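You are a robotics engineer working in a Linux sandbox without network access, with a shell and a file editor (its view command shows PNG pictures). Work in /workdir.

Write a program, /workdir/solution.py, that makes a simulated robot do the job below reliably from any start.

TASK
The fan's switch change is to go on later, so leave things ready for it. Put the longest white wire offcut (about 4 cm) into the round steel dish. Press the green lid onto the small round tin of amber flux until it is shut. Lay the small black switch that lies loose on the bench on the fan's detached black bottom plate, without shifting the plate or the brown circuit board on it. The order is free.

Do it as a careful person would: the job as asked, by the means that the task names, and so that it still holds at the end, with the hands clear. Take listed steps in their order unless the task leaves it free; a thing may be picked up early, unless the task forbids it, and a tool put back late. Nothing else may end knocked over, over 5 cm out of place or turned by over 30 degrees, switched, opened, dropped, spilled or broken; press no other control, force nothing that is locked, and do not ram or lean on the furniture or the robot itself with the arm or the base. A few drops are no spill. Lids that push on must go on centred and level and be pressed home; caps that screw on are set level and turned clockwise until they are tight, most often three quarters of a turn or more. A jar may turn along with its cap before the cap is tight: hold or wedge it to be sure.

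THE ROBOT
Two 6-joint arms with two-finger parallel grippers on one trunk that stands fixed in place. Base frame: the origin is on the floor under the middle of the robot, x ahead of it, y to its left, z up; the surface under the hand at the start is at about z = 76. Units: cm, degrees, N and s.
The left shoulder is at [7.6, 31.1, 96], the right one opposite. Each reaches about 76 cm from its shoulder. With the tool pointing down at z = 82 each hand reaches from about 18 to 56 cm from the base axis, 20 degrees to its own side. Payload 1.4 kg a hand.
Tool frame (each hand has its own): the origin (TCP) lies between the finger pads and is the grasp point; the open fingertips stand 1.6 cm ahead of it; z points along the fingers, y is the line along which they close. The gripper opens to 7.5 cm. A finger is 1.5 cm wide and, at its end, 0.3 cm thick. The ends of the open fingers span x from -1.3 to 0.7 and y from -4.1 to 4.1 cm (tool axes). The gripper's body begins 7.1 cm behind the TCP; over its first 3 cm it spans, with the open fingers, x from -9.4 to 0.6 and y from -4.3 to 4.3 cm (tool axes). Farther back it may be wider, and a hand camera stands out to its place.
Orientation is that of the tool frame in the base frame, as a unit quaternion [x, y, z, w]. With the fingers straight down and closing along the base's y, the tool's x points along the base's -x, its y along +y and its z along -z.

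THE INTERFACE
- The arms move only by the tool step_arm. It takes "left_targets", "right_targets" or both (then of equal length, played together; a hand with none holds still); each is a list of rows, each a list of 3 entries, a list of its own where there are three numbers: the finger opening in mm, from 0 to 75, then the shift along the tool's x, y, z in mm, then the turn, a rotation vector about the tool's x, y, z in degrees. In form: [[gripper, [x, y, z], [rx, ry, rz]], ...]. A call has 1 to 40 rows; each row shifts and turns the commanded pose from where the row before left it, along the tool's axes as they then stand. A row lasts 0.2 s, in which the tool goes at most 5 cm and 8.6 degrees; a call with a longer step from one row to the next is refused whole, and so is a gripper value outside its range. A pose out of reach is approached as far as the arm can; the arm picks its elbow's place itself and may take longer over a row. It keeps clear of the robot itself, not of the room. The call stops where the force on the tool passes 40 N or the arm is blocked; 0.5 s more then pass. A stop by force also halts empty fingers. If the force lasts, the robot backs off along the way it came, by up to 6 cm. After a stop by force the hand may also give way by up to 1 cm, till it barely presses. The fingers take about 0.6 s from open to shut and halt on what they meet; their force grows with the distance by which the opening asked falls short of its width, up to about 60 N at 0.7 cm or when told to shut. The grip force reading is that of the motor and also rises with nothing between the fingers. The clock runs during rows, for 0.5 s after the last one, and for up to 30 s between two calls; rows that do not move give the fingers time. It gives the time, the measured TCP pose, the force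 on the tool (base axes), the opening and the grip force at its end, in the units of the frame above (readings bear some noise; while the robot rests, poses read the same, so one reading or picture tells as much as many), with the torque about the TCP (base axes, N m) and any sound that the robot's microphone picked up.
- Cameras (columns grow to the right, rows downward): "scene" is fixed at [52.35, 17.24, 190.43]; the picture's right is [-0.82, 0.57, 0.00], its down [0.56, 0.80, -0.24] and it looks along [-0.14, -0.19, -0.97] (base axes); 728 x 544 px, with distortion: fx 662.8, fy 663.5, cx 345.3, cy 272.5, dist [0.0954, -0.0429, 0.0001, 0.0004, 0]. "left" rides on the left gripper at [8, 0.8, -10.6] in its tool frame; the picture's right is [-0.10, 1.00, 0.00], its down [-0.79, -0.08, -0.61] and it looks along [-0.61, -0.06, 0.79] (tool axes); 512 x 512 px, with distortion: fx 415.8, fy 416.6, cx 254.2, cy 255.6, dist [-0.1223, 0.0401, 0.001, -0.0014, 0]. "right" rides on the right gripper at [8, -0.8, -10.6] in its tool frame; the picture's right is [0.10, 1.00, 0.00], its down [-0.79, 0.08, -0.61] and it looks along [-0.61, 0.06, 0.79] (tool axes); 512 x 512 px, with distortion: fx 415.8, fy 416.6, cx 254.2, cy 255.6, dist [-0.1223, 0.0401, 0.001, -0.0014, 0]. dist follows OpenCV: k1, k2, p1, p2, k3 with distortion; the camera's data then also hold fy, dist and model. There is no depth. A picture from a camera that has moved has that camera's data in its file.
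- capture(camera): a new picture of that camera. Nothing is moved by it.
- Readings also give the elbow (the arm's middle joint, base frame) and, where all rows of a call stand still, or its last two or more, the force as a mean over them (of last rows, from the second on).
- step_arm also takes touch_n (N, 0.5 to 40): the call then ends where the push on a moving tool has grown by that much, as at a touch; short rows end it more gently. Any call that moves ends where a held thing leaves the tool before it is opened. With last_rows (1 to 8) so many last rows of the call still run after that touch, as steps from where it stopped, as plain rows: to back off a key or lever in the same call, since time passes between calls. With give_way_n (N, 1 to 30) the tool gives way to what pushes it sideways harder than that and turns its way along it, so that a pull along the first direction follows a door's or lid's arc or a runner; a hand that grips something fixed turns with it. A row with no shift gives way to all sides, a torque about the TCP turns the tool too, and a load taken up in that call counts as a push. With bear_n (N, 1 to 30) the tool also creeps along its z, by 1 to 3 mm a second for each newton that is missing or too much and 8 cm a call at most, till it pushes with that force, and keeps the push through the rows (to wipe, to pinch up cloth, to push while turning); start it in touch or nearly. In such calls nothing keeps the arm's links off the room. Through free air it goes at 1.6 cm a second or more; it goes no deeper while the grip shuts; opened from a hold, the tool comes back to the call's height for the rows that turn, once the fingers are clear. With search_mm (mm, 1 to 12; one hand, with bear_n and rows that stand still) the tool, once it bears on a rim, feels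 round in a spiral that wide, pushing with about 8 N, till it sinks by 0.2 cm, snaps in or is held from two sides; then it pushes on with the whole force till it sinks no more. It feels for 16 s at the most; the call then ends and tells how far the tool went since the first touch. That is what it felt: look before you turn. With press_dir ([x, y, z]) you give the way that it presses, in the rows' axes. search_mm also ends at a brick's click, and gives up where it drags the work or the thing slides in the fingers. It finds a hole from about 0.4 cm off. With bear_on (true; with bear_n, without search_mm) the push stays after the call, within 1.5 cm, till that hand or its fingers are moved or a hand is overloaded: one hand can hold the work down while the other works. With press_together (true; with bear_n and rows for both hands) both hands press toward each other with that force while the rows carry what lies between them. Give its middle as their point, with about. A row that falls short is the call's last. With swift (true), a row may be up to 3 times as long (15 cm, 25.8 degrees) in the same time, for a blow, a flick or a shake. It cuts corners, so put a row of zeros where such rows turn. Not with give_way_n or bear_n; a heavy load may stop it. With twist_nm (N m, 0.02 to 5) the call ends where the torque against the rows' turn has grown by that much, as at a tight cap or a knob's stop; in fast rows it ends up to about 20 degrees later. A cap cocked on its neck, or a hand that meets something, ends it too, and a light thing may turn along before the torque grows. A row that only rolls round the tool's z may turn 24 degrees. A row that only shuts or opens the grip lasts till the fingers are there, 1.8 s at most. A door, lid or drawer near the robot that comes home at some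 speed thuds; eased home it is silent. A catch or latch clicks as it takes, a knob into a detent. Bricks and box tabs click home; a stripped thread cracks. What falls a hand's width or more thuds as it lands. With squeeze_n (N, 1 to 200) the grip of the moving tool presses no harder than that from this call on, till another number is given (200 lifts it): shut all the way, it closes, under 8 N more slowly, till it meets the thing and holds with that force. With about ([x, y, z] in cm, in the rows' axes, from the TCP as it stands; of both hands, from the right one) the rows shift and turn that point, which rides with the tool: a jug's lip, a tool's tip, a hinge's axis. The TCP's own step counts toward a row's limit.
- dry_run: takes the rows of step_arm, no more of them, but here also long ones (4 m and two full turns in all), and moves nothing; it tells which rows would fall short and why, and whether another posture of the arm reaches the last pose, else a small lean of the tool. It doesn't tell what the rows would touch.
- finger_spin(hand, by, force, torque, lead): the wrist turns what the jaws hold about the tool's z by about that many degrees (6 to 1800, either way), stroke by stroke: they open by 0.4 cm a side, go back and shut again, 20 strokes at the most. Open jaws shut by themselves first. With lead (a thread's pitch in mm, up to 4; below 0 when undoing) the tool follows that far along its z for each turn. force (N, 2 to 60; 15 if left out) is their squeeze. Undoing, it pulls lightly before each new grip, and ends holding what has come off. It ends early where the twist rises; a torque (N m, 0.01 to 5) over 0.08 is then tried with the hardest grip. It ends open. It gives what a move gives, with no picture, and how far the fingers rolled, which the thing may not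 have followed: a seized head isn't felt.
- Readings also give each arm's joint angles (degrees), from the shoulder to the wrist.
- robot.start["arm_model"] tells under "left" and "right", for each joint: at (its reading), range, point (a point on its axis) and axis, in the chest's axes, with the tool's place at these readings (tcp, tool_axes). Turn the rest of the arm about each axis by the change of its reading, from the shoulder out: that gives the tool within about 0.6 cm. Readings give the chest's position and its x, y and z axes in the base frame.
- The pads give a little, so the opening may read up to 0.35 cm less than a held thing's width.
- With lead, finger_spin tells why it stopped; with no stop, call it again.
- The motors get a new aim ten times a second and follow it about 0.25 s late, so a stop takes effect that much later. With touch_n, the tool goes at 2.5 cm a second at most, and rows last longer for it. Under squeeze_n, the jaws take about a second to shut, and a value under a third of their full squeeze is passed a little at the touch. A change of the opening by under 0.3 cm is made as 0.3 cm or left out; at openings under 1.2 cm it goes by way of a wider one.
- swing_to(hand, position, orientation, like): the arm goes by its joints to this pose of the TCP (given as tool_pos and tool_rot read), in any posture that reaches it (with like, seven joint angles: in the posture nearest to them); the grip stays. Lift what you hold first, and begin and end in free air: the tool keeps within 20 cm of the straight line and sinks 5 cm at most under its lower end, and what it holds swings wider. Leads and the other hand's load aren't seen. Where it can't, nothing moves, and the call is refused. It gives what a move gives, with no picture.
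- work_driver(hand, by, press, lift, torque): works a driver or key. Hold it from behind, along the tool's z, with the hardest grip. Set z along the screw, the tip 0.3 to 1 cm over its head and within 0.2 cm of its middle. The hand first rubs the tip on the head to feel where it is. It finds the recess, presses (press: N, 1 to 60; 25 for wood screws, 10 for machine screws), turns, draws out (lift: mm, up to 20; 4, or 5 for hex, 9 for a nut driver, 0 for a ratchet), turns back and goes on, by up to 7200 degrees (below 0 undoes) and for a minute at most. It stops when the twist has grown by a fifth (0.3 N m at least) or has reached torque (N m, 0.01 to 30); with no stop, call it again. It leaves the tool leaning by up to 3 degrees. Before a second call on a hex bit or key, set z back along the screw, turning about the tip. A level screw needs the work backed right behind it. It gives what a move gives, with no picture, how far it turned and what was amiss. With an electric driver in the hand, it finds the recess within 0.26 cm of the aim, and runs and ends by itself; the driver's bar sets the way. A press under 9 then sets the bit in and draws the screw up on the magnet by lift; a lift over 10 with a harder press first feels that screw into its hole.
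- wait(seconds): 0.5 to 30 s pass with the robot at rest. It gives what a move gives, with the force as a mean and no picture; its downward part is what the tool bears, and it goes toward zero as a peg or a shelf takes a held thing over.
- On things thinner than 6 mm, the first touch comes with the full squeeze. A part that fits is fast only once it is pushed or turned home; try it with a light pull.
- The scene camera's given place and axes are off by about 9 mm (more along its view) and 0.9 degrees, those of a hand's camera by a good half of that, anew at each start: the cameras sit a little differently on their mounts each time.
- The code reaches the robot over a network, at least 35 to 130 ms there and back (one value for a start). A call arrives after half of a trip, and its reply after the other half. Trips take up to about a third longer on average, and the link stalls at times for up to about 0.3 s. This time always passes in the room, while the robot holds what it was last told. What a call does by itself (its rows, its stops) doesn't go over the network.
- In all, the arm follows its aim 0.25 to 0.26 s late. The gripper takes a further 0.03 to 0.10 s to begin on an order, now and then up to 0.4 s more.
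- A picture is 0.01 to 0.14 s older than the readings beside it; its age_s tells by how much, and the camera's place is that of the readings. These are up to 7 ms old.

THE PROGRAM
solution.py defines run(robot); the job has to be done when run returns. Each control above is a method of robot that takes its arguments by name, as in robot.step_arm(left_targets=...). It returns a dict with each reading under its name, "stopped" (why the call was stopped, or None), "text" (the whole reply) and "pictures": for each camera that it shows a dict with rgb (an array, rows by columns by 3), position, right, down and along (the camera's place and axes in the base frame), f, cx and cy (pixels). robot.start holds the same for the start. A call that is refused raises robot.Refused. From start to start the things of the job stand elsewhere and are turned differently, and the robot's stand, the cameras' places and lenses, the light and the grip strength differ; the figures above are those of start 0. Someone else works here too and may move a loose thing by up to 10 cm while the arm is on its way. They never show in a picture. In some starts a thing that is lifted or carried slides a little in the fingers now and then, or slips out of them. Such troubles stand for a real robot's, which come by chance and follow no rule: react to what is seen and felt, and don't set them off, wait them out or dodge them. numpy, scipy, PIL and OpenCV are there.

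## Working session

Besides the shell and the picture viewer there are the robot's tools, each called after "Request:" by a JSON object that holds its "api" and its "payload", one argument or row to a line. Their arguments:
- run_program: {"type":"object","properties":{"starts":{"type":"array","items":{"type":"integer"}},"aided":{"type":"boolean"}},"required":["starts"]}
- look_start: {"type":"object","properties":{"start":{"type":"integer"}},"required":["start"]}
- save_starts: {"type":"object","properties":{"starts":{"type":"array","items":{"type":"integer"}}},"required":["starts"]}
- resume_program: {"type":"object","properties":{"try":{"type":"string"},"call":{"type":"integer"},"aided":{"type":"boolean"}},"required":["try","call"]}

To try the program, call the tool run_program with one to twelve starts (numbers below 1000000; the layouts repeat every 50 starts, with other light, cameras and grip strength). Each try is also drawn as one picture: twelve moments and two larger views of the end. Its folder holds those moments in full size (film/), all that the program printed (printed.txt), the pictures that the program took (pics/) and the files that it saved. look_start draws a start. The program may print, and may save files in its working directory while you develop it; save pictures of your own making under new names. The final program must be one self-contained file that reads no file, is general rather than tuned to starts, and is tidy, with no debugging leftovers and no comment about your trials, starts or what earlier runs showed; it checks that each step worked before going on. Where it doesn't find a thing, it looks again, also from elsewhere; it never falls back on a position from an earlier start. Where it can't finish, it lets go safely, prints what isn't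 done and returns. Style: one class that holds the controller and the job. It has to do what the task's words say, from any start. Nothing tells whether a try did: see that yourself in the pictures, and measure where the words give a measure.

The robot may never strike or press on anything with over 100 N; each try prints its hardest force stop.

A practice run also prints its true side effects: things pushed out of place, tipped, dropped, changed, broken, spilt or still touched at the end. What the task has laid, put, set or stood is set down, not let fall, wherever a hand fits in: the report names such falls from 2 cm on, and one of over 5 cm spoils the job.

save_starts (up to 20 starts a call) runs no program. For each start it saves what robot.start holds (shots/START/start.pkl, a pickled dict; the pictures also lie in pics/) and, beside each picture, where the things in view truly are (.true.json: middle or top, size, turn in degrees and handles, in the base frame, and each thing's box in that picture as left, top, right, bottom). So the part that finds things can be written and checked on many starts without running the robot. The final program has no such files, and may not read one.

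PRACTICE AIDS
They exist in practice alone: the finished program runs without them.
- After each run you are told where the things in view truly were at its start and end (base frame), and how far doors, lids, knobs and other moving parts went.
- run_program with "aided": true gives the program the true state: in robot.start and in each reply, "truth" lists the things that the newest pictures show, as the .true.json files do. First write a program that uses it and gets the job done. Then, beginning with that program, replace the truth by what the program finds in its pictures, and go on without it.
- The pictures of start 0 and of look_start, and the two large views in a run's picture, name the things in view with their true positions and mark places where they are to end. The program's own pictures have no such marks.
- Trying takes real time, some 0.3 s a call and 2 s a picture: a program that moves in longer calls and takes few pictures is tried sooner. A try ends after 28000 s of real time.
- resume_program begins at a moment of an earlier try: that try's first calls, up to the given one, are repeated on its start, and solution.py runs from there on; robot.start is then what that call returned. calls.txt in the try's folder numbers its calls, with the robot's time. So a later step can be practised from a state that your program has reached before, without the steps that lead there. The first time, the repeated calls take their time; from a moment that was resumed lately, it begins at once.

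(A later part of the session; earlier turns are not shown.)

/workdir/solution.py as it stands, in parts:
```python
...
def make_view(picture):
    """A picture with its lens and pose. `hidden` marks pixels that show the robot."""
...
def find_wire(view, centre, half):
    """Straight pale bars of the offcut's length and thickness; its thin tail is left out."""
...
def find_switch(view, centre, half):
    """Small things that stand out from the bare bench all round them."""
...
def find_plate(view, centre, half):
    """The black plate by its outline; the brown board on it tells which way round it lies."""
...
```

Request:
{"api": "run_program", "payload": {
  "starts": [40,41,42,43,44,45,46,47,48,49]
}}

```text
start 40: the program ran to its end; ended at 195 s after 168 calls; force stops 0; side effects: none; picture: runs/028_start40/film.png
truly, at the start (base frame, cm): white wire offcut middle [45.1, 13.3, 76.2], turned -105.0 degrees; screw dish middle [55.0, 27.0, 78.1], turned -90.0 degrees; flux tin lid middle [35.9, -15.0, 76.4], turned -57.0 degrees; flux tin middle [33.8, 26.6, 76.9], turned -6.0 degrees; new power switch middle [28.6, -6.0, 76.7], turned 37.0 degrees; fan bottom plate middle [60.4, -6.4, 78.7], turned -68.0 degrees; new power switch button middle [29.8, -5.0, 76.4], slid to -0.0 (shut 0.0, open 0.3); torch charging plug middle [28.8, -30.1, 79.7], turned -90.0 degrees; torch slider middle [23.1, -30.5, 79.2], slid to 0.0 (shut 0.0, open 0.7); yellow torch middle [24.9, -30.5, 77.5], turned -90.0 degrees; worn power switch button middle [58.1, -17.8, 80.7], slid to -0.0 (shut 0.0, open 0.3); soldering iron switch middle [24.9, -38.5, 80.0], turned to -12.0 degrees (shut -12.0, open 12.0); worn power switch middle [58.9, -16.4,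 80.5], turned -118.0 degrees; power strip switch middle [34.0, -38.5, 80.0], turned to 12.0 degrees (shut -12.0, open 12.0); red battery connector middle [61.1, -7.2, 80.7], turned -68.0 degrees; black battery wire middle [61.1, -3.9, 79.6]
truly, at the end (base frame, cm): white wire offcut middle [53.9, 27.1, 77.6], turned 175.0 degrees; screw dish middle [55.0, 27.0, 78.1], turned -90.0 degrees; flux tin lid middle [33.8, 26.6, 77.6], turned -10.0 degrees; flux tin middle [33.8, 26.6, 76.9], turned -7.0 degrees; new power switch middle [55.0, -3.1, 80.7], turned 31.0 degrees; fan bottom plate middle [60.4, -6.4, 78.7], turned -68.0 degrees; soldering iron plug middle [25.3, -45.8, 81.0], turned -90.0 degrees; power strip plug middle [34.3, -45.8, 81.0], turned -90.0 degrees; soldering iron switch middle [24.9, -38.5, 80.0], turned to -12.0 degrees (shut -12.0, open 12.0); power strip switch middle [34.0, -38.5, 80.0], turned to 12.0 degrees (shut -12.0, open 12.0); torch charging plug middle [28.8, -30.1, 79.7], turned -90.0 degrees; torch slider middle [23.1, -30.5, 79.2], slid to 0.0 (shut 0.0, open 0.7); yellow torch middle [24.9, -30.5, 77.5], turned -90.0 degrees; power strip cord middle [44.5, -38.5, 79.0]; red meter lead middle [50.3, 45.4, 76.3]; soldering iron cord middle [36.4, -49.6, 66.2]
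truly, parts that move: new power switch button slides from 0 (shut) to 3 (open) mm: -0 at the start, -0 to -0 on the way, -0 at the end; torch slider slides from 0 (shut) to 7 (open) mm: 0 at the start, 0 to 0 on the way, 0 at the end; worn power switch button slides from 0 (shut) to 3 (open) mm: -0 at the start, -0 to -0 on the way, -0 at the end; soldering iron switch turns from -12 (shut) to 12 (open) degrees: -12 at the start, -12 to -12 on the way, -12 at the end; power strip switch turns from -12 (shut) to 12 (open) degrees: 12 at the start, 12 to 12 on the way, 12 at the end; fan speed slider slides from 0 (shut) to 5 (open) mm: 0 at the start, 0 to 0 on the way, 0 at the end; night lamp slider slides from 0 (shut) to 5 (open) mm: 0 at the start, 0 to 0 on the way, 0 at the end
Done.

start 41: the program ran to its end; ended at 189 s after 175 calls; force stops 0; side effects: none; picture: runs/028_start41/film.png
truly, at the start (base frame, cm): white wire offcut middle [40.6, 18.8, 76.2], turned -147.0 degrees; screw dish middle [55.0, 22.0, 78.1], turned -90.0 degrees; flux tin lid middle [28.6, -5.5, 76.4], turned -69.0 degrees; flux tin middle [31.2, 19.2, 76.9], turned -168.0 degrees; new power switch middle [26.8, -15.9, 76.7], turned 109.0 degrees; fan bottom plate middle [60.4, -11.4, 78.7], turned -68.0 degrees; new power switch button middle [26.3, -14.4, 76.4], slid to -0.0 (shut 0.0, open 0.3); torch charging plug middle [28.8, -35.1, 79.7], turned -90.0 degrees; yellow torch middle [24.9, -35.5, 77.5], turned -90.0 degrees; worn power switch button middle [58.1, -22.8, 80.7], slid to -0.0 (shut 0.0, open 0.3); worn power switch middle [58.9, -21.4, 80.5], turned -118.0 degrees; red battery connector middle [61.1, -12.2, 80.7], turned -68.0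 degrees; fan speed slider middle [60.5, -21.9, 81.2], slid to 0.0 (shut 0.0, open 0.5); red battery wire middle [62.3, -11.0, 81.5]; power strip switch middle [34.0, -43.5, 80.0], turned to 12.0 degrees (shut -12.0, open 12.0); black battery wire middle [61.1, -8.9, 79.6]
truly, at the end (base frame, cm): white wire offcut middle [53.6, 22.2, 77.6], turned 173.0 degrees; screw dish middle [55.0, 22.0, 78.1], turned -90.0 degrees; flux tin lid middle [31.2, 19.2, 77.6], turned -36.0 degrees; flux tin middle [31.2, 19.2, 76.9], turned -168.0 degrees; new power switch middle [55.0, -8.5, 80.7], turned 28.0 degrees; fan bottom plate middle [60.4, -11.4, 78.7], turned -68.0 degrees; soldering iron plug middle [25.3, -50.8, 81.0], turned -90.0 degrees; soldering iron switch middle [24.9, -43.5, 80.0], turned to -12.0 degrees (shut -12.0, open 12.0); power strip plug middle [34.3, -50.8, 81.0], turned -90.0 degrees; power strip switch middle [34.0, -43.5, 80.0], turned to 12.0 degrees (shut -12.0, open 12.0); torch charging plug middle [28.8, -35.1, 79.7], turned -90.0 degrees; torch slider middle [23.1, -35.5, 79.2], slid to 0.0 (shut 0.0, open 0.7); yellow torch middle [24.9, -35.5, 77.5], turned -90.0 degrees; power strip cord middle [44.5, -43.5, 79.0]; red meter lead middle [50.3, 40.4, 76.3]; charger lead middle [51.5, -36.1, 77.8]
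truly, parts that move: new power switch button slides from 0 (shut) to 3 (open) mm: -0 at the start, -0 to -0 on the way, -0 at the end; worn power switch button slides from 0 (shut) to 3 (open) mm: -0 at the start, -0 to -0 on the way, -0 at the end; fan speed slider slides from 0 (shut) to 5 (open) mm: 0 at the start, 0 to 0 on the way, 0 at the end; power strip switch turns from -12 (shut) to 12 (open) degrees: 12 at the start, 12 to 12 on the way, 12 at the end; soldering iron switch turns from -12 (shut) to 12 (open) degrees: -12 at the start, -12 to -12 on the way, -12 at the end; torch slider slides from 0 (shut) to 7 (open) mm: 0 at the start, 0 to 0 on the way, 0 at the end; night lamp slider slides from 0 (shut) to 5 (open) mm: 0 at the start, 0 to 0 on the way, 0 at the end
Done.

start 42: the program ran to its end; ended at 193 s after 187 calls; force stops 0; side effects: none; picture: runs/028_start42/film.png
truly, at the start (base frame, cm): white wire offcut middle [45.3, 13.6, 76.2], turned 21.0 degrees; screw dish middle [60.0, 27.0, 78.1], turned -90.0 degrees; flux tin lid middle [39.0, -5.2, 76.4], turned 30.0 degrees; flux tin middle [40.2, 23.4, 76.9], turned -98.0 degrees; new power switch middle [46.9, 1.1, 76.7], turned -17.0 degrees; fan bottom plate middle [65.4, -6.4, 78.7], turned -68.0 degrees; torch charging plug middle [33.8, -30.1, 79.7], turned -90.0 degrees; torch slider middle [28.1, -30.5, 79.2], slid to 0.0 (shut 0.0, open 0.7); new power switch button middle [48.4, 0.7, 76.4], slid to -0.0 (shut 0.0, open 0.3); yellow torch middle [29.9, -30.5, 77.5], turned -90.0 degrees; soldering iron switch middle [29.9, -38.5, 80.0], turned to -12.0 degrees (shut -12.0, open 12.0); teal cross screwdriver middle [69.3, 21.2, 77.4], turned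 38.0 degrees; red meter lead middle [55.3, 45.4, 76.3]; power strip switch middle [39.0, -38.5, 80.0], turned to 12.0 degrees (shut -12.0, open 12.0); solder wire middle [69.8, 17.5, 76.7]; worn power switch button middle [63.1, -17.8, 80.7], slid to -0.0 (shut 0.0, open 0.3)
truly, at the end (base frame, cm): white wire offcut middle [59.1, 27.3, 77.6], turned -2.0 degrees; screw dish middle [60.0, 27.0, 78.1], turned -90.0 degrees; flux tin lid middle [40.2, 23.4, 77.6], turned 66.0 degrees; flux tin middle [40.2, 23.4, 76.9], turned -98.0 degrees; new power switch middle [60.8, -3.3, 80.7], turned 29.0 degrees; fan bottom plate middle [65.8, -6.3, 78.7], turned -71.0 degrees; soldering iron plug middle [30.3, -45.8, 81.0], turned -90.0 degrees; soldering iron switch middle [29.9, -38.5, 80.0], turned to -12.0 degrees (shut -12.0, open 12.0); power strip plug middle [39.3, -45.8, 81.0], turned -90.0 degrees; power strip switch middle [39.0, -38.5, 80.0], turned to 12.0 degrees (shut -12.0, open 12.0); torch slider middle [28.1, -30.5, 79.2], slid to 0.0 (shut 0.0, open 0.7); torch charging plug middle [33.8, -30.1, 79.7], turned -90.0 degrees; yellow torch middle [29.9, -30.5, 77.5], turned -90.0 degrees; power strip cord middle [49.5, -38.5, 79.0]; soldering iron cord middle [41.4, -49.6, 66.2]; red meter lead middle [55.3, 45.4, 76.3]
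truly, parts that move: torch slider slides from 0 (shut) to 7 (open) mm: 0 at the start, 0 to 0 on the way, 0 at the end; new power switch button slides from 0 (shut) to 3 (open) mm: -0 at the start, -0 to -0 on the way, -0 at the end; soldering iron switch turns from -12 (shut) to 12 (open) degrees: -12 at the start, -12 to -12 on the way, -12 at the end; power strip switch turns from -12 (shut) to 12 (open) degrees: 12 at the start, 12 to 12 on the way, 12 at the end; worn power switch button slides from 0 (shut) to 3 (open) mm: -0 at the start, -0 to -0 on the way, -0 at the end; fan speed slider slides from 0 (shut) to 5 (open) mm: 0 at the start, 0 to 0 on the way, 0 at the end; night lamp slider slides from 0 (shut) to 5 (open) mm: 0 at the start, 0 to 0 on the way, 0 at the end
Done.

start 43: the program ran to its end; ended at 193 s after 189 calls; force stops 0; side effects: none; picture: runs/028_start43/film.png
truly, at the start (base frame, cm): white wire offcut middle [37.1, 20.8, 76.2], turned 171.0 degrees; screw dish middle [55.0, 22.0, 78.1], turned -90.0 degrees; flux tin lid middle [27.4, -4.7, 76.4], turned 126.0 degrees; flux tin middle [29.7, 10.1, 76.9], turned 111.0 degrees; new power switch middle [35.9, -13.6, 76.7], turned 12.0 degrees; fan bottom plate middle [60.4, -11.4, 78.7], turned -68.0 degrees; new power switch button middle [37.5, -13.2, 76.4], slid to -0.0 (shut 0.0, open 0.3); torch charging plug middle [28.8, -35.1, 79.7], turned -90.0 degrees; torch slider middle [23.1, -35.5, 79.2], slid to 0.0 (shut 0.0, open 0.7); yellow torch middle [24.9, -35.5, 77.5], turned -90.0 degrees; worn power switch button middle [58.1, -22.8, 80.7], slid to -0.0 (shut 0.0, open 0.3); worn power switch middle [58.9, -21.4, 80.5], turned -118.0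 degrees; red battery connector middle [61.1, -12.2, 80.7], turned -68.0 degrees; red battery wire middle [62.3, -11.0, 81.5]; fan speed slider middle [60.5, -21.9, 81.2], slid to 0.0 (shut 0.0, open 0.5); black battery wire middle [61.1, -8.8, 79.6]
truly, at the end (base frame, cm): white wire offcut middle [52.8, 22.0, 77.6], turned 169.0 degrees; screw dish middle [55.0, 22.0, 78.1], turned -90.0 degrees; flux tin lid middle [29.7, 10.1, 77.6], turned 140.0 degrees; new power switch middle [54.9, -8.8, 80.7], turned 28.0 degrees; fan bottom plate middle [60.4, -11.4, 78.7], turned -68.0 degrees; soldering iron plug middle [25.3, -50.8, 81.0], turned -90.0 degrees; soldering iron switch middle [24.9, -43.5, 80.0], turned to -12.0 degrees (shut -12.0, open 12.0); power strip plug middle [34.3, -50.8, 81.0], turned -90.0 degrees; power strip switch middle [34.1, -43.5, 80.0], turned to 12.0 degrees (shut -12.0, open 12.0); torch charging plug middle [28.8, -35.1, 79.7], turned -90.0 degrees; torch slider middle [23.1, -35.5, 79.2], slid to 0.0 (shut 0.0, open 0.7); yellow torch middle [24.9, -35.5, 77.5], turned -90.0 degrees; power strip cord middle [44.5, -43.5, 79.0]; red meter lead middle [50.3, 40.4, 76.3]; charger lead middle [51.5, -36.1, 77.8]; soldering iron cord middle [36.4, -54.6, 66.2]
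truly, parts that move: new power switch button slides from 0 (shut) to 3 (open) mm: -0 at the start, -0 to -0 on the way, -0 at the end; torch slider slides from 0 (shut) to 7 (open) mm: 0 at the start, 0 to 0 on the way, 0 at the end; worn power switch button slides from 0 (shut) to 3 (open) mm: -0 at the start, -0 to -0 on the way, -0 at the end; fan speed slider slides from 0 (shut) to 5 (open) mm: 0 at the start, 0 to 0 on the way, 0 at the end; soldering iron switch turns from -12 (shut) to 12 (open) degrees: -12 at the start, -12 to -12 on the way, -12 at the end; power strip switch turns from -12 (shut) to 12 (open) degrees: 12 at the start, 12 to 12 on the way, 12 at the end; night lamp slider slides from 0 (shut) to 5 (open) mm: 0 at the start, 0 to 0 on the way, 0 at the end
Done.

start 44: the program ran to its end; ended at 284 s after 247 calls; force stops 0; side effects: none; picture: runs/028_start44/film.png
truly, at the start (base frame, cm): white wire offcut middle [42.9, 14.8, 76.2], turned -55.0 degrees; screw dish middle [55.0, 17.0, 78.1], turned -90.0 degrees; flux tin lid middle [37.5, -7.2, 76.4], turned 55.0 degrees; flux tin middle [25.0, 2.5, 76.9], turned -22.0 degrees; new power switch middle [37.1, -14.2, 76.7], turned 86.0 degrees; fan bottom plate middle [60.4, -16.4, 78.7], turned -68.0 degrees; new power switch button middle [37.2, -12.6, 76.4], slid to -0.0 (shut 0.0, open 0.3); torch charging plug middle [28.8, -40.1, 79.7], turned -90.0 degrees; teal cross screwdriver middle [64.3, 11.2, 77.4], turned 38.0 degrees; torch slider middle [23.1, -40.5, 79.2], slid to 0.0 (shut 0.0, open 0.7); yellow torch middle [24.9, -40.5, 77.5], turned -90.0 degrees; red meter lead middle [50.3, 35.4, 76.3]; red battery connector middle [61.1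, -17.2, 80.7], turned -68.0 degrees; black battery wire middle [61.1, -13.9, 79.6]; solder wire middle [64.8, 7.5, 76.7]; red battery wire middle [62.3, -16.0, 81.5]
truly, at the end (base frame, cm): white wire offcut middle [53.9, 17.5, 77.6], turned -17.0 degrees; screw dish middle [55.0, 17.0, 78.1], turned -90.0 degrees; flux tin lid middle [25.0, 2.6, 77.6], turned 59.0 degrees; flux tin middle [25.0, 2.6, 76.9], turned -22.0 degrees; new power switch middle [55.0, -13.7, 80.7], turned 20.0 degrees; fan bottom plate middle [60.4, -16.4, 78.7], turned -68.0 degrees; soldering iron switch middle [24.9, -48.5, 80.0], turned to -12.0 degrees (shut -12.0, open 12.0); soldering iron plug middle [25.3, -55.8, 81.0], turned -90.0 degrees; torch charging plug middle [28.8, -40.1, 79.7], turned -90.0 degrees; power strip switch middle [34.0, -48.5, 80.0], turned to 12.0 degrees (shut -12.0, open 12.0); torch slider middle [23.1, -40.5, 79.2], slid to 0.0 (shut 0.0, open 0.7); power strip plug middle [34.3, -55.8, 81.0], turned -90.0 degrees; yellow torch middle [24.9, -40.5, 77.5], turned -90.0 degrees; power strip cord middle [44.5, -48.5, 79.0]; charger lead middle [51.5, -41.1, 77.8]; black meter lead middle [52.5, 53.3, 76.3]
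truly, parts that move: new power switch button slides from 0 (shut) to 3 (open) mm: -0 at the start, -0 to -0 on the way, -0 at the end; torch slider slides from 0 (shut) to 7 (open) mm: 0 at the start, 0 to 0 on the way, 0 at the end; voltmeter dial turns from 0 (shut) to 90 (open) degrees: 0 at the start, 0 to 0 on the way, 0 at the end; soldering iron switch turns from -12 (shut) to 12 (open) degrees: -12 at the start, -12 to -12 on the way, -12 at the end; power strip switch turns from -12 (shut) to 12 (open) degrees: 12 at the start, 12 to 12 on the way, 12 at the end; worn power switch button slides from 0 (shut) to 3 (open) mm: -0 at the start, -0 to -0 on the way, -0 at the end; night lamp slider slides from 0 (shut) to 5 (open) mm: 0 at the start, 0 to 0 on the way, 0 at the end
Done.

start 45: the program ran to its end; ended at 223 s after 189 calls; force stops 0; side effects: none; picture: runs/028_start45/film.png
truly, at the start (base frame, cm): white wire offcut middle [48.4, 6.1, 76.2], turned 89.0 degrees; screw dish middle [55.0, 22.0, 78.1], turned -90.0 degrees; flux tin lid middle [34.3, -9.9, 76.4], turned -48.0 degrees; flux tin middle [34.9, 4.9, 76.9], turned -171.0 degrees; new power switch middle [36.0, -2.2, 76.7], turned -91.0 degrees; fan bottom plate middle [60.4, -11.4, 78.7], turned -68.0 degrees; new power switch button middle [36.0, -3.8, 76.4], slid to -0.0 (shut 0.0, open 0.3); torch charging plug middle [28.8, -35.1, 79.7], turned -90.0 degrees; torch slider middle [23.1, -35.5, 79.2], slid to 0.0 (shut 0.0, open 0.7); yellow torch middle [24.9, -35.5, 77.5], turned -90.0 degrees; worn power switch button middle [58.1, -22.8, 80.7], slid to -0.0 (shut 0.0, open 0.3); worn power switch middle [58.9, -21.4, 80.5], turned -118.0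 degrees; red battery connector middle [61.1, -12.2, 80.7], turned -68.0 degrees; red battery wire middle [62.3, -11.0, 81.5]; black battery wire middle [61.1, -8.9, 79.6]; teal cross screwdriver middle [64.3, 16.2, 77.4], turned 38.0 degrees
truly, at the end (base frame, cm): white wire offcut middle [53.9, 22.0, 77.6], turned 170.0 degrees; screw dish middle [55.0, 22.0, 78.1], turned -90.0 degrees; flux tin lid middle [35.0, 4.9, 77.6], turned -40.0 degrees; flux tin middle [35.0, 4.9, 76.9], turned -171.0 degrees; new power switch middle [56.0, -10.2, 80.7], turned -155.0 degrees; fan bottom plate middle [61.0, -12.9, 78.7], turned -65.0 degrees; soldering iron plug middle [25.3, -50.8, 81.0], turned -90.0 degrees; soldering iron switch middle [24.9, -43.5, 80.0], turned to -12.0 degrees (shut -12.0, open 12.0); power strip plug middle [34.3, -50.8, 81.0], turned -90.0 degrees; power strip switch middle [34.0, -43.5, 80.0], turned to 12.0 degrees (shut -12.0, open 12.0); torch charging plug middle [28.8, -35.1, 79.7], turned -90.0 degrees; torch slider middle [23.1, -35.5, 79.2], slid to 0.0 (shut 0.0, open 0.7); yellow torch middle [24.9, -35.5, 77.5], turned -90.0 degrees; power strip cord middle [44.5, -43.5, 79.0]; red meter lead middle [50.3, 40.4, 76.3]; soldering iron cord middle [36.4, -54.6, 66.2]
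truly, parts that move: new power switch button slides from 0 (shut) to 3 (open) mm: -0 at the start, -0 to -0 on the way, -0 at the end; torch slider slides from 0 (shut) to 7 (open) mm: 0 at the start, 0 to 0 on the way, 0 at the end; worn power switch button slides from 0 (shut) to 3 (open) mm: -0 at the start, -0 to -0 on the way, -0 at the end; soldering iron switch turns from -12 (shut) to 12 (open) degrees: -12 at the start, -12 to -12 on the way, -12 at the end; power strip switch turns from -12 (shut) to 12 (open) degrees: 12 at the start, 12 to 12 on the way, 12 at the end; night lamp slider slides from 0 (shut) to 5 (open) mm: 0 at the start, 0 to 0 on the way, 0 at the end; fan speed slider slides from 0 (shut) to 5 (open) mm: 0 at the start, 0 to 0 on the way, 0 at the end
Done.

start 46: the program ran to its end; ended at 252 s after 206 calls; force stops 0; side effects: none; picture: runs/028_start46/film.png
truly, at the start (base frame, cm): white wire offcut middle [39.5, 16.6, 76.2], turned -86.0 degrees; screw dish middle [55.0, 22.0, 78.1], turned -90.0 degrees; flux tin lid middle [22.6, -13.4, 76.4], turned -97.0 degrees; flux tin middle [23.3, 12.9, 76.9], turned 110.0 degrees; new power switch middle [43.8, -12.5, 76.7], turned 6.0 degrees; fan bottom plate middle [60.4, -11.4, 78.7], turned -68.0 degrees; new power switch button middle [45.4, -12.3, 76.4], slid to -0.0 (shut 0.0, open 0.3); teal cross screwdriver middle [64.3, 16.2, 77.4], turned 38.0 degrees; worn power switch button middle [58.1, -22.8, 80.7], slid to -0.0 (shut 0.0, open 0.3); worn power switch middle [58.9, -21.4, 80.5], turned -118.0 degrees; red battery connector middle [61.1, -12.2, 80.7], turned -68.0 degrees; black battery wire middle [61.1, -8.8, 79.6]; red meter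 lead middle [50.3, 40.4, 76.3]; red battery wire middle [62.3, -11.0, 81.5]; solder wire middle [64.8, 12.5, 76.7]; fan control board middle [61.9, -17.9, 80.7], turned -118.0 degrees
truly, at the end (base frame, cm): white wire offcut middle [54.3, 22.5, 77.6], turned -13.0 degrees; screw dish middle [55.0, 22.0, 78.1], turned -90.0 degrees; flux tin lid middle [23.4, 12.9, 77.6], turned -80.0 degrees; flux tin middle [23.4, 12.9, 76.9], turned 110.0 degrees; new power switch middle [54.8, -8.8, 80.7], turned 25.0 degrees; fan bottom plate middle [60.4, -11.4, 78.7], turned -68.0 degrees; soldering iron plug middle [25.3, -50.8, 81.0], turned -90.0 degrees; soldering iron switch middle [24.9, -43.5, 80.0], turned to -12.0 degrees (shut -12.0, open 12.0); power strip plug middle [34.3, -50.8, 81.0], turned -90.0 degrees; power strip switch middle [34.1, -43.5, 80.0], turned to 12.0 degrees (shut -12.0, open 12.0); torch charging plug middle [28.8, -35.1, 79.7], turned -90.0 degrees; torch slider middle [23.1, -35.5, 79.2], slid to 0.0 (shut 0.0, open 0.7); yellow torch middle [24.9, -35.5, 77.5], turned -90.0 degrees; power strip cord middle [44.5, -43.5, 79.0]; red meter lead middle [50.3, 40.4, 76.3]; soldering iron cord middle [36.4, -54.6, 66.2]
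truly, parts that move: new power switch button slides from 0 (shut) to 3 (open) mm: -0 at the start, -0 to -0 on the way, -0 at the end; worn power switch button slides from 0 (shut) to 3 (open) mm: -0 at the start, -0 to -0 on the way, -0 at the end; voltmeter dial turns from 0 (shut) to 90 (open) degrees: 0 at the start, 0 to 0 on the way, 0 at the end; fan speed slider slides from 0 (shut) to 5 (open) mm: 0 at the start, 0 to 0 on the way, 0 at the end; night lamp slider slides from 0 (shut) to 5 (open) mm: 0 at the start, 0 to 0 on the way, 0 at the end; power strip switch turns from -12 (shut) to 12 (open) degrees: 12 at the start, 12 to 12 on the way, 12 at the end; torch slider slides from 0 (shut) to 7 (open) mm: 0 at the start, 0 to 0 on the way, 0 at the end; soldering iron switch turns from -12 (shut) to 12 (open) degrees: -12 at the start, -12 to -12 on the way, -12 at the end
Done.

start 47: the program ran to its end; ended at 184 s after 175 calls; force stops 0; side effects: none; picture: runs/028_start47/film.png
truly, at the start (base frame, cm): white wire offcut middle [38.4, 18.8, 76.2], turned -99.0 degrees; screw dish middle [55.0, 22.0, 78.1], turned -90.0 degrees; flux tin lid middle [39.4, -5.2, 76.4], turned 136.0 degrees; flux tin middle [36.2, 8.4, 76.9], turned -141.0 degrees; new power switch middle [43.0, -19.4, 76.7], turned 163.0 degrees; fan bottom plate middle [60.4, -11.4, 78.7], turned -68.0 degrees; new power switch button middle [41.5, -19.0, 76.4], slid to -0.0 (shut 0.0, open 0.3); torch charging plug middle [28.8, -35.1, 79.7], turned -90.0 degrees; torch slider middle [23.1, -35.5, 79.2], slid to 0.0 (shut 0.0, open 0.7); yellow torch middle [24.9, -35.5, 77.5], turned -90.0 degrees; worn power switch button middle [58.1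, -22.8, 80.7], slid to -0.0 (shut 0.0, open 0.3); worn power switch middle [58.9, -21.4, 80.5], turned -118.0 degrees; red battery connector middle [61.1, -12.2, 80.7], turned -68.0 degrees; red battery wire middle [62.3, -11.0, 81.5]; black battery wire middle [61.1, -8.8, 79.6]; fan speed slider middle [60.5, -21.9, 81.2], slid to 0.0 (shut 0.0, open 0.5)
truly, at the end (base frame, cm): white wire offcut middle [54.1, 22.3, 77.6], turned -11.0 degrees; screw dish middle [55.0, 22.0, 78.1], turned -90.0 degrees; flux tin lid middle [36.6, 8.1, 77.6], turned 144.0 degrees; flux tin middle [36.6, 8.1, 76.9], turned -141.0 degrees; new power switch middle [56.0, -7.6, 80.7], turned -155.0 degrees; fan bottom plate middle [60.4, -11.4, 78.7], turned -68.0 degrees; soldering iron plug middle [25.3, -50.8, 81.0], turned -90.0 degrees; soldering iron switch middle [24.9, -43.5, 80.0], turned to -12.0 degrees (shut -12.0, open 12.0); power strip plug middle [34.3, -50.8, 81.0], turned -90.0 degrees; power strip switch middle [34.1, -43.5, 80.0], turned to 12.0 degrees (shut -12.0, open 12.0); torch charging plug middle [28.8, -35.1, 79.7], turned -90.0 degrees; torch slider middle [23.1, -35.5, 79.2], slid to 0.0 (shut 0.0, open 0.7); yellow torch middle [24.9, -35.5, 77.5], turned -90.0 degrees; power strip cord middle [44.5, -43.5, 79.0]; red meter lead middle [50.3, 40.4, 76.3]; soldering iron cord middle [36.4, -54.6, 66.2]
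truly, parts that move: new power switch button slides from 0 (shut) to 3 (open) mm: -0 at the start, -0 to -0 on the way, -0 at the end; torch slider slides from 0 (shut) to 7 (open) mm: 0 at the start, 0 to 0 on the way, 0 at the end; worn power switch button slides from 0 (shut) to 3 (open) mm: -0 at the start, -0 to -0 on the way, -0 at the end; fan speed slider slides from 0 (shut) to 5 (open) mm: 0 at the start, 0 to 0 on the way, 0 at the end; soldering iron switch turns from -12 (shut) to 12 (open) degrees: -12 at the start, -12 to -12 on the way, -12 at the end; power strip switch turns from -12 (shut) to 12 (open) degrees: 12 at the start, 12 to 12 on the way, 12 at the end; voltmeter dial turns from 0 (shut) to 90 (open) degrees: 0 at the start, 0 to 0 on the way, 0 at the end; night lamp slider slides from 0 (shut) to 5 (open) mm: 0 at the start, 0 to 0 on the way, 0 at the end
Done.

start 48: the program ran to its end; ended at 228 s after 189 calls; force stops 0; side effects: none; picture: runs/028_start48/film.png
truly, at the start (base frame, cm): white wire offcut middle [32.9, 18.8, 76.2], turned -95.0 degrees; screw dish middle [55.0, 27.0, 78.1], turned -90.0 degrees; flux tin lid middle [39.2, -16.6, 76.4], turned 95.0 degrees; flux tin middle [40.2, 10.9, 76.9], turned -174.0 degrees; new power switch middle [32.9, -12.3, 76.7], turned -168.0 degrees; fan bottom plate middle [60.4, -6.4, 78.7], turned -68.0 degrees; new power switch button middle [31.3, -12.6, 76.4], slid to -0.0 (shut 0.0, open 0.3); torch charging plug middle [28.8, -30.1, 79.7], turned -90.0 degrees; torch slider middle [23.1, -30.5, 79.2], slid to 0.0 (shut 0.0, open 0.7); yellow torch middle [24.9, -30.5, 77.5], turned -90.0 degrees; power strip switch middle [34.0, -38.5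, 80.0], turned to 12.0 degrees (shut -12.0, open 12.0); worn power switch button middle [58.1, -17.8, 80.7], slid to -0.0 (shut 0.0, open 0.3); soldering iron switch middle [24.9, -38.5, 80.0], turned to -12.0 degrees (shut -12.0, open 12.0); worn power switch middle [58.9, -16.4, 80.5], turned -118.0 degrees; fan speed slider middle [60.5, -16.9, 81.2], slid to 0.0 (shut 0.0, open 0.5); charger lead middle [51.5, -31.1, 77.8]
truly, at the end (base frame, cm): white wire offcut middle [54.3, 27.0, 77.6], turned -6.0 degrees; screw dish middle [55.0, 27.0, 78.1], turned -90.0 degrees; flux tin lid middle [40.4, 10.8, 77.6], turned 130.0 degrees; flux tin middle [40.4, 10.8, 76.9], turned -173.0 degrees; new power switch middle [56.4, -2.7, 80.7], turned -154.0 degrees; fan bottom plate middle [60.4, -6.4, 78.7], turned -68.0 degrees; soldering iron plug middle [25.3, -45.8, 81.0], turned -90.0 degrees; power strip plug middle [34.3, -45.8, 81.0], turned -90.0 degrees; soldering iron switch middle [24.9, -38.5, 80.0], turned to -12.0 degrees (shut -12.0, open 12.0); power strip switch middle [34.0, -38.5, 80.0], turned to 12.0 degrees (shut -12.0, open 12.0); torch charging plug middle [28.8, -30.1, 79.7], turned -90.0 degrees; torch slider middle [23.1, -30.5, 79.2], slid to 0.0 (shut 0.0, open 0.7); yellow torch middle [24.9, -30.5, 77.5], turned -90.0 degrees; power strip cord middle [44.5, -38.5, 79.0]; red meter lead middle [50.3, 45.4, 76.3]; soldering iron cord middle [36.4, -49.6, 66.2]
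truly, parts that move: new power switch button slides from 0 (shut) to 3 (open) mm: -0 at the start, -0 to -0 on the way, -0 at the end; torch slider slides from 0 (shut) to 7 (open) mm: 0 at the start, 0 to 0 on the way, 0 at the end; power strip switch turns from -12 (shut) to 12 (open) degrees: 12 at the start, 12 to 12 on the way, 12 at the end; worn power switch button slides from 0 (shut) to 3 (open) mm: -0 at the start, -0 to -0 on the way, -0 at the end; soldering iron switch turns from -12 (shut) to 12 (open) degrees: -12 at the start, -12 to -12 on the way, -12 at the end; fan speed slider slides from 0 (shut) to 5 (open) mm: 0 at the start, 0 to 0 on the way, 0 at the end; night lamp slider slides from 0 (shut) to 5 (open) mm: 0 at the start, 0 to 0 on the way, 0 at the end
Done.

start 49: the program ran to its end; ended at 217 s after 207 calls; force stops 0; side effects: none; picture: runs/028_start49/film.png
truly, at the start (base frame, cm): white wire offcut middle [42.6, 16.5, 76.2], turned -150.0 degrees; screw dish middle [55.0, 22.0, 78.1], turned -90.0 degrees; flux tin lid middle [39.7, -20.2, 76.4], turned -176.0 degrees; flux tin middle [33.5, -2.8, 76.9], turned 118.0 degrees; new power switch middle [39.9, -6.5, 76.7], turned 102.0 degrees; fan bottom plate middle [60.4, -11.4, 78.7], turned -68.0 degrees; new power switch button middle [39.5, -4.9, 76.4], slid to -0.0 (shut 0.0, open 0.3); torch charging plug middle [28.8, -35.1, 79.7], turned -90.0 degrees; torch slider middle [23.1, -35.5, 79.2], slid to 0.0 (shut 0.0, open 0.7); yellow torch middle [24.9, -35.5, 77.5], turned -90.0 degrees; teal cross screwdriver middle [64.3, 16.2, 77.4], turned 38.0 degrees; soldering iron switch middle [24.9, -43.5, 80.0], turned to -12.0 degrees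 (shut -12.0, open 12.0); power strip switch middle [34.0, -43.5, 80.0], turned to 12.0 degrees (shut -12.0, open 12.0); worn power switch button middle [58.1, -22.8, 80.7], slid to -0.0 (shut 0.0, open 0.3); red meter lead middle [50.3, 40.4, 76.3]; worn power switch middle [58.9, -21.4, 80.5], turned -118.0 degrees
truly, at the end (base frame, cm): white wire offcut middle [53.7, 22.4, 77.6], turned 174.0 degrees; screw dish middle [55.0, 22.0, 78.1], turned -90.0 degrees; flux tin lid middle [33.5, -2.8, 77.6], turned -147.0 degrees; new power switch middle [55.0, -8.7, 80.7], turned 28.0 degrees; fan bottom plate middle [60.4, -11.4, 78.7], turned -68.0 degrees; soldering iron plug middle [25.3, -50.8, 81.0], turned -90.0 degrees; soldering iron switch middle [24.9, -43.5, 80.0], turned to -12.0 degrees (shut -12.0, open 12.0); power strip plug middle [34.3, -50.8, 81.0], turned -90.0 degrees; power strip switch middle [34.0, -43.5, 80.0], turned to 12.0 degrees (shut -12.0, open 12.0); torch charging plug middle [28.8, -35.1, 79.7], turned -90.0 degrees; torch slider middle [23.1, -35.5, 79.2], slid to 0.0 (shut 0.0, open 0.7); yellow torch middle [24.9, -35.5, 77.5], turned -90.0 degrees; power strip cord middle [44.5, -43.5, 79.0]; red meter lead middle [50.3, 40.4, 76.3]; soldering iron cord middle [36.4, -54.6, 66.2]; charger lead middle [51.5, -36.1, 77.8]
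truly, parts that move: new power switch button slides from 0 (shut) to 3 (open) mm: -0 at the start, -0 to -0 on the way, -0 at the end; torch slider slides from 0 (shut) to 7 (open) mm: 0 at the start, 0 to 0 on the way, 0 at the end; soldering iron switch turns from -12 (shut) to 12 (open) degrees: -12 at the start, -12 to -12 on the way, -12 at the end; power strip switch turns from -12 (shut) to 12 (open) degrees: 12 at the start, 12 to 12 on the way, 12 at the end; worn power switch button slides from 0 (shut) to 3 (open) mm: -0 at the start, -0 to -0 on the way, -0 at the end; night lamp slider slides from 0 (shut) to 5 (open) mm: 0 at the start, 0 to 0 on the way, 0 at the end
Done.
```

```bash
cd /workdir; ls runs/028_start45 runs/028_start45/pics runs/028_start45/film; head -c 1500 runs/028_start45/calls.txt; grep -n -i "capture" runs/028_start45/calls.txt | head -50
```

```text
runs/028_start45:
calls.txt
film
film.png
pics
printed.txt
solution.py

runs/028_start45/film:
00_0s.png
01_13s.png
02_27s.png
03_53s.png
04_71s.png
05_85s.png
06_102s.png
07_120s.png
08_142s.png
09_175s.png
10_194s.png
11_223s.png

runs/028_start45/pics:
000_left.json
000_left.png
000_right.json
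000_right.png
000_scene.json
000_scene.png
004_scene.json
004_scene.png
008_left.json
008_left.png
010_left.json
010_left.png
012_left.json
012_left.png
015_left.json
015_left.png
019_scene.json
019_scene.png
023_right.json
023_right.png
026_right.json
026_right.png
028_right.json
028_right.png
030_right.json
030_right.png
051_right.json
051_right.png
069_right.json
069_right.png
073_scene.json
073_scene.png
077_left.json
077_left.png
079_left.json
079_left.png
081_left.json
081_left.png
084_left.json
084_left.png
105_left.json
105_left.png
107_left.json
107_left.png
111_left.json
111_left.png
114_left.json
114_left.png
136_left.json
136_left.png
164_scene.json
164_scene.png
167_right.json
167_right.png
171_scene.json
171_scene.png
174_left.json
174_left.png
177_left.json
177_left.png
179_left.json
179_left.png
181_left.json
181_left.png
197_left.json
197_left.png
216_left.json
216_left.png
1 3.4 s step_arm
2 6.6 s step_arm
3 6.7 s capture
4 12.8 s step_arm
5 13.8 s step_arm
6 14.0 s capture
7 16.3 s step_arm
8 16.4 s capture
9 17.7 s step_arm
10 17.8 s capture
11 19.1 s step_arm
12 19.2 s capture
13 20.9 s step_arm
14 26.6 s step_arm
15 26.7 s capture
16 32.0 s step_arm
17 33.0 s step_arm
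18 33.2 s capture
19 41.6 s step_arm
20 41.7 s capture
21 43.2 s step_arm
22 43.3 s capture
23 44.5 s step_arm
24 44.6 s capture
25 45.7 s step_arm
26 46.5 s step_arm
27 47.3 s step_arm
28 48.1 s step_arm
29 48.9 s step_arm
30 49.7 s step_arm
31 50.6 s step_arm
32 51.4 s step_arm
33 52.2 s step_arm
34 53.0 s step_arm
35 53.8 s step_arm
36 54.6 s step_arm
37 55.7 s step_arm
38 56.9 s step_arm
39 58.9 s step_arm
40 60.3 s step_arm
41 63.4 s step_arm
42 63.5 s capture
43 65.5 s step_arm
44 66.5 s step_arm
45 67.4 s step_arm
46 68.2 s step_arm
47 69.1 s step_arm
48 69.9 s step_arm
49 70.7 s step_arm
50 71.5 s step_arm
51 72.3 s step_arm
52 73.2 s step_arm
53 74.0 s step_arm
54 75.2 s step_arm
55 76.6 s step_arm
56 77.4 s step_arm
57 77.5 s capture
58 81.2 s step_arm
59 85.3 s step_arm
60 85.4 s capture
61 91.2 s step_arm
62 92.2 s step_arm
63 92.3 s capture
64 93.8 s step_arm
65 93.9 s capture
66 95.3 s step_arm
67 95.4 s capture
68 96.6 s step_arm
69 96.7 s capture
70 97.7 s step_arm
71 98.5 s step_arm
72 99.3 s step_arm
73 100.1 s step_arm
74 100.9 s step_arm
75 101.8 s step_arm
76 102.6 s step_arm
77 103.4 s step_arm
78 104.2 s step_arm
79 105.0 s step_arm
80 105.8 s step_arm
83:3 6.7 s capture
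6:6 14.0 s capture
8:8 16.4 s capture
10:10 17.8 s capture
12:12 19.2 s capture
15:15 26.7 s capture
18:18 33.2 s capture
20:20 41.7 s capture
22:22 43.3 s capture
24:24 44.6 s capture
42:42 63.5 s capture
57:57 77.5 s capture
60:60 85.4 s capture
63:63 92.3 s capture
65:65 93.9 s capture
67:67 95.4 s capture
69:69 96.7 s capture
87:87 114.2 s capture
89:89 115.6 s capture
93:93 118.3 s capture
96:96 120.1 s capture
115:115 136.9 s capture
140:140 165.0 s capture
143:143 170.6 s capture
146:146 175.0 s capture
149:149 181.0 s capture
151:151 184.5 s capture
153:153 185.6 s capture
155:155 186.8 s capture
170:170 203.4 s capture
187:187 217.7 s capture
```

View /workdir/runs/028_start45/film.png

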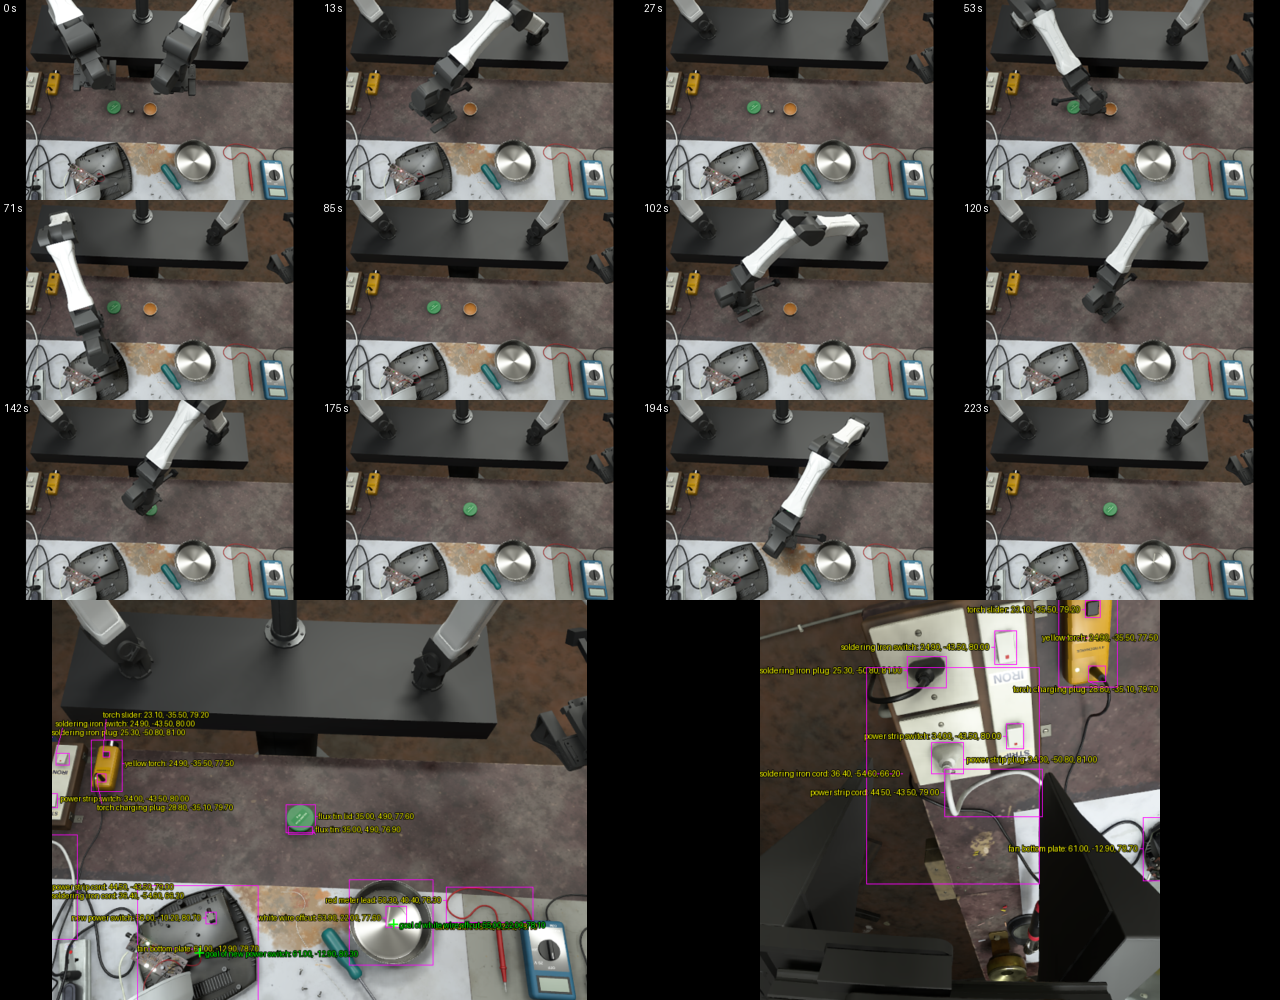

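View /workdir/runs/028_start42/film.png

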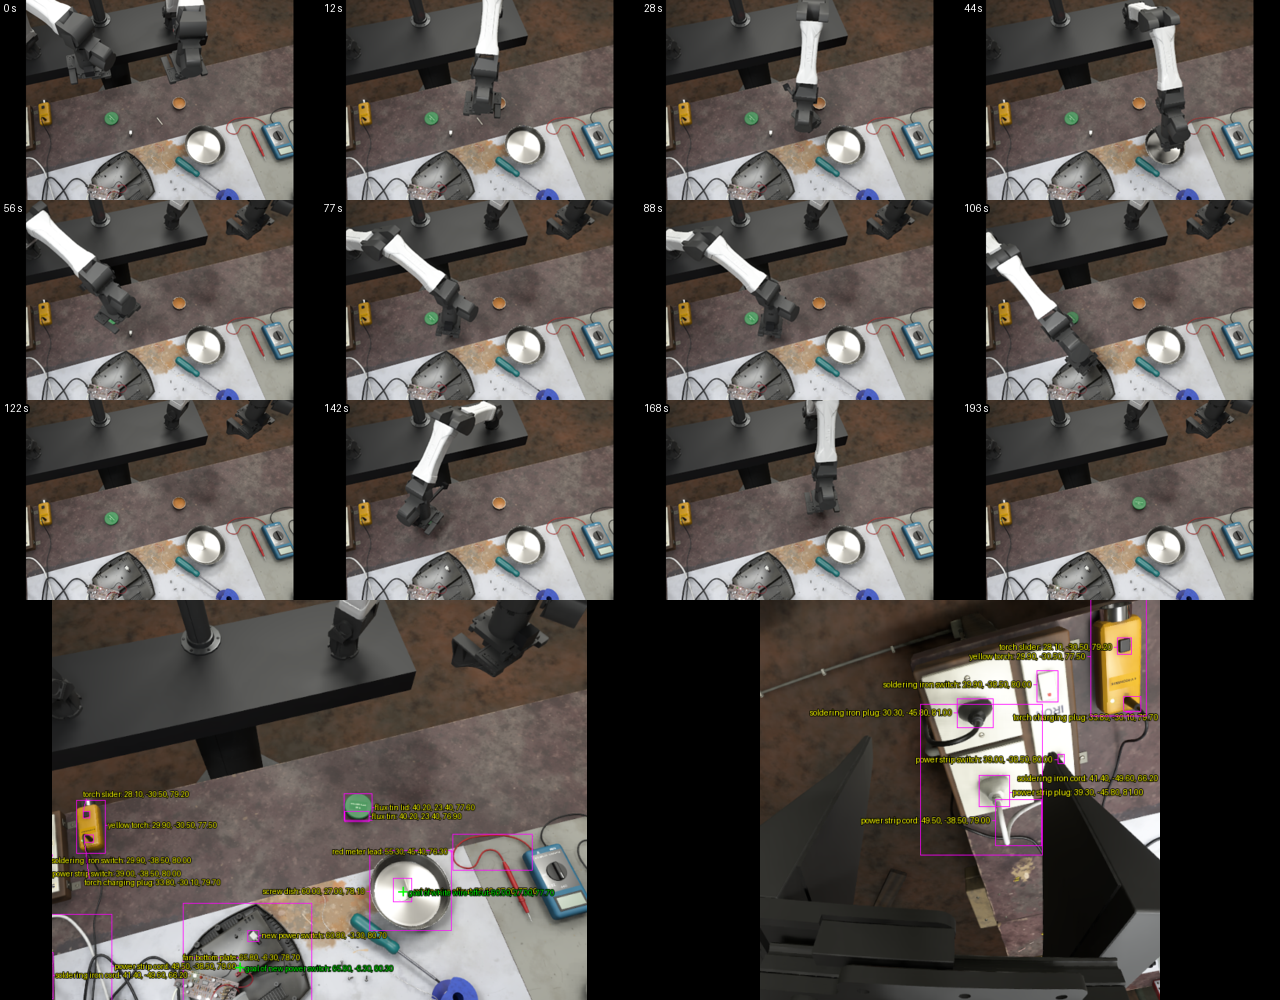

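```bash
cd /workdir && cat > t45.py <<'EOF'
import sys, glob, json, numpy as np, cv2
from PIL import Image
import solution as S
def load(p):
    d=json.load(open(p[:-4]+'.json')); d=d.get('camera',d) if 'position' not in d else d
    d['rgb']=np.array(Image.open(p).convert('RGB')); return d
for run in sys.argv[1:]:
    print(run)
    ref=None
    for p in sorted(glob.glob(run+'/pics/*_scene.png')):
        v=S.make_view(load(p)); f=S.find_plate(v,*S.FAR_AREA)
        print(p[-13:], [(s.position.round(2), s.yaw, round(s.score,2)) for s in f], 'wire', [s.position.round(1) for s in S.find_wire(v,*S.NEAR_AREA)[:2]], 'sw', [s.position.round(1) for s in S.find_switch(v,*S.NEAR_AREA)[:2]])
    # film frames: difference to first in plate region
    fs=sorted(glob.glob(run+'/film/*.png')); print([f.split('/')[-1] for f in fs], Image.open(fs[0]).size)
EOF
python3 t45.py runs/028_start45 runs/028_start42; ls runs/028_start42/pics | grep png | tr '\n' ' '; grep capture runs/028_start42/calls.txt | tr '\n' ';'
```

```text
runs/028_start45
000_scene.png [(array([ 59.3, -12.5,  76. ]), 21.0, 0.79)] wire [array([47.8,  5. , 76. ]), array([ 48. , -11.7,  76. ])] sw [array([35.3, -3.7, 76. ]), array([26.8,  7.2, 76. ])]
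004_scene.png [(array([ 59.3, -12.5,  76. ]), 21.0, 0.8)] wire [array([ 48. , -11.7,  76. ]), array([47.8,  5. , 76. ])] sw [array([35.2, -3.7, 76. ]), array([20.9, 30.8, 76. ])]
019_scene.png [(array([ 59.9, -14. ,  76. ]), 24.0, 0.82)] wire [array([ 48. , -11.8,  76. ]), array([47.8,  4.9, 76. ])] sw [array([35.2, -3.7, 76. ]), array([21.1, 30.8, 76. ])]
073_scene.png [(array([ 59.9, -14. ,  76. ]), 24.0, 0.82)] wire [array([ 48. , -11.9,  76. ]), array([47.8,  5. , 76. ])] sw [array([21.1, 30.8, 76. ]), array([54.7, 20.7, 76. ])]
164_scene.png [(array([ 59.9, -14. ,  76. ]), 24.0, 0.82)] wire [array([ 48. , -11.9,  76. ]), array([47.8,  5. , 76. ])] sw [array([19.1, -5.4, 76. ]), array([21.1, 30.9, 76. ])]
171_scene.png [(array([ 59.9, -14. ,  76. ]), 24.0, 0.82)] wire [array([ 48. , -11.9,  76. ]), array([47.8,  5. , 76. ])] sw [array([21.1, 30.9, 76. ]), array([54.7, 20.7, 76. ])]
['00_0s.png', '01_13s.png', '02_27s.png', '03_53s.png', '04_71s.png', '05_85s.png', '06_102s.png', '07_120s.png', '08_142s.png', '09_175s.png', '10_194s.png', '11_223s.png'] (640, 400)
runs/028_start42
000_scene.png [(array([65.6, -5.9, 76. ]), 21.0, 0.75)] wire [array([45.5, 14.2, 76. ]), array([ 32.7, -32.6,  76. ])] sw [array([47.8,  1.4, 76. ]), array([ 53.9, -39. ,  76. ])]
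004_scene.png [(array([65.6, -5.9, 76. ]), 24.0, 0.75)] wire [array([45.5, 14.2, 76. ]), array([ 32.3, -32.6,  76. ])] sw [array([47.8,  1.4, 76. ]), array([ 53.5, -38.5,  76. ])]
058_scene.png [(array([65.6, -5.9, 76. ]), 24.0, 0.75)] wire [array([ 32.3, -32.6,  76. ]), array([54.2, -5.3, 76. ])] sw [array([47.8,  1.4, 76. ]), array([ 53.8, -38.5,  76. ])]
131_scene.png [(array([65.9, -5.6, 76. ]), 21.0, 0.74)] wire [array([53.2, 24.2, 76. ]), array([38.8, -4.6, 76. ])] sw [array([ 53.6, -38.5,  76. ]), array([24.8, -4.8, 76. ])]
['00_0s.png', '01_12s.png', '02_28s.png', '03_44s.png', '04_56s.png', '05_77s.png', '06_88s.png', '07_106s.png', '08_122s.png', '09_142s.png', '10_168s.png', '11_193s.png'] (640, 400)
000_left.png 000_right.png 000_scene.png 004_scene.png 008_left.png 010_left.png 012_left.png 014_left.png 033_left.png 054_left.png 058_scene.png 062_right.png 065_right.png 067_right.png 069_right.png 083_right.png 085_right.png 107_right.png 127_right.png 131_scene.png 135_left.png 137_left.png 139_left.png 141_left.png 160_left.png 164_left.png 167_left.png 169_left.png 191_left.png 3 6.4 s capture;6 11.9 s capture;8 14.2 s capture;10 15.2 s capture;12 16.3 s capture;28 31.7 s capture;46 46.2 s capture;49 51.1 s capture;52 57.5 s capture;54 66.2 s capture;56 67.6 s capture;58 68.8 s capture;70 78.5 s capture;72 79.9 s capture;91 98.4 s capture;108 113.5 s capture;111 121.6 s capture;114 128.1 s capture;116 129.7 s capture;118 130.8 s capture;120 131.9 s capture;137 149.4 s capture;140 151.3 s capture;143 152.9 s capture;145 153.7 s capture;165 169.1 s capture;
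```

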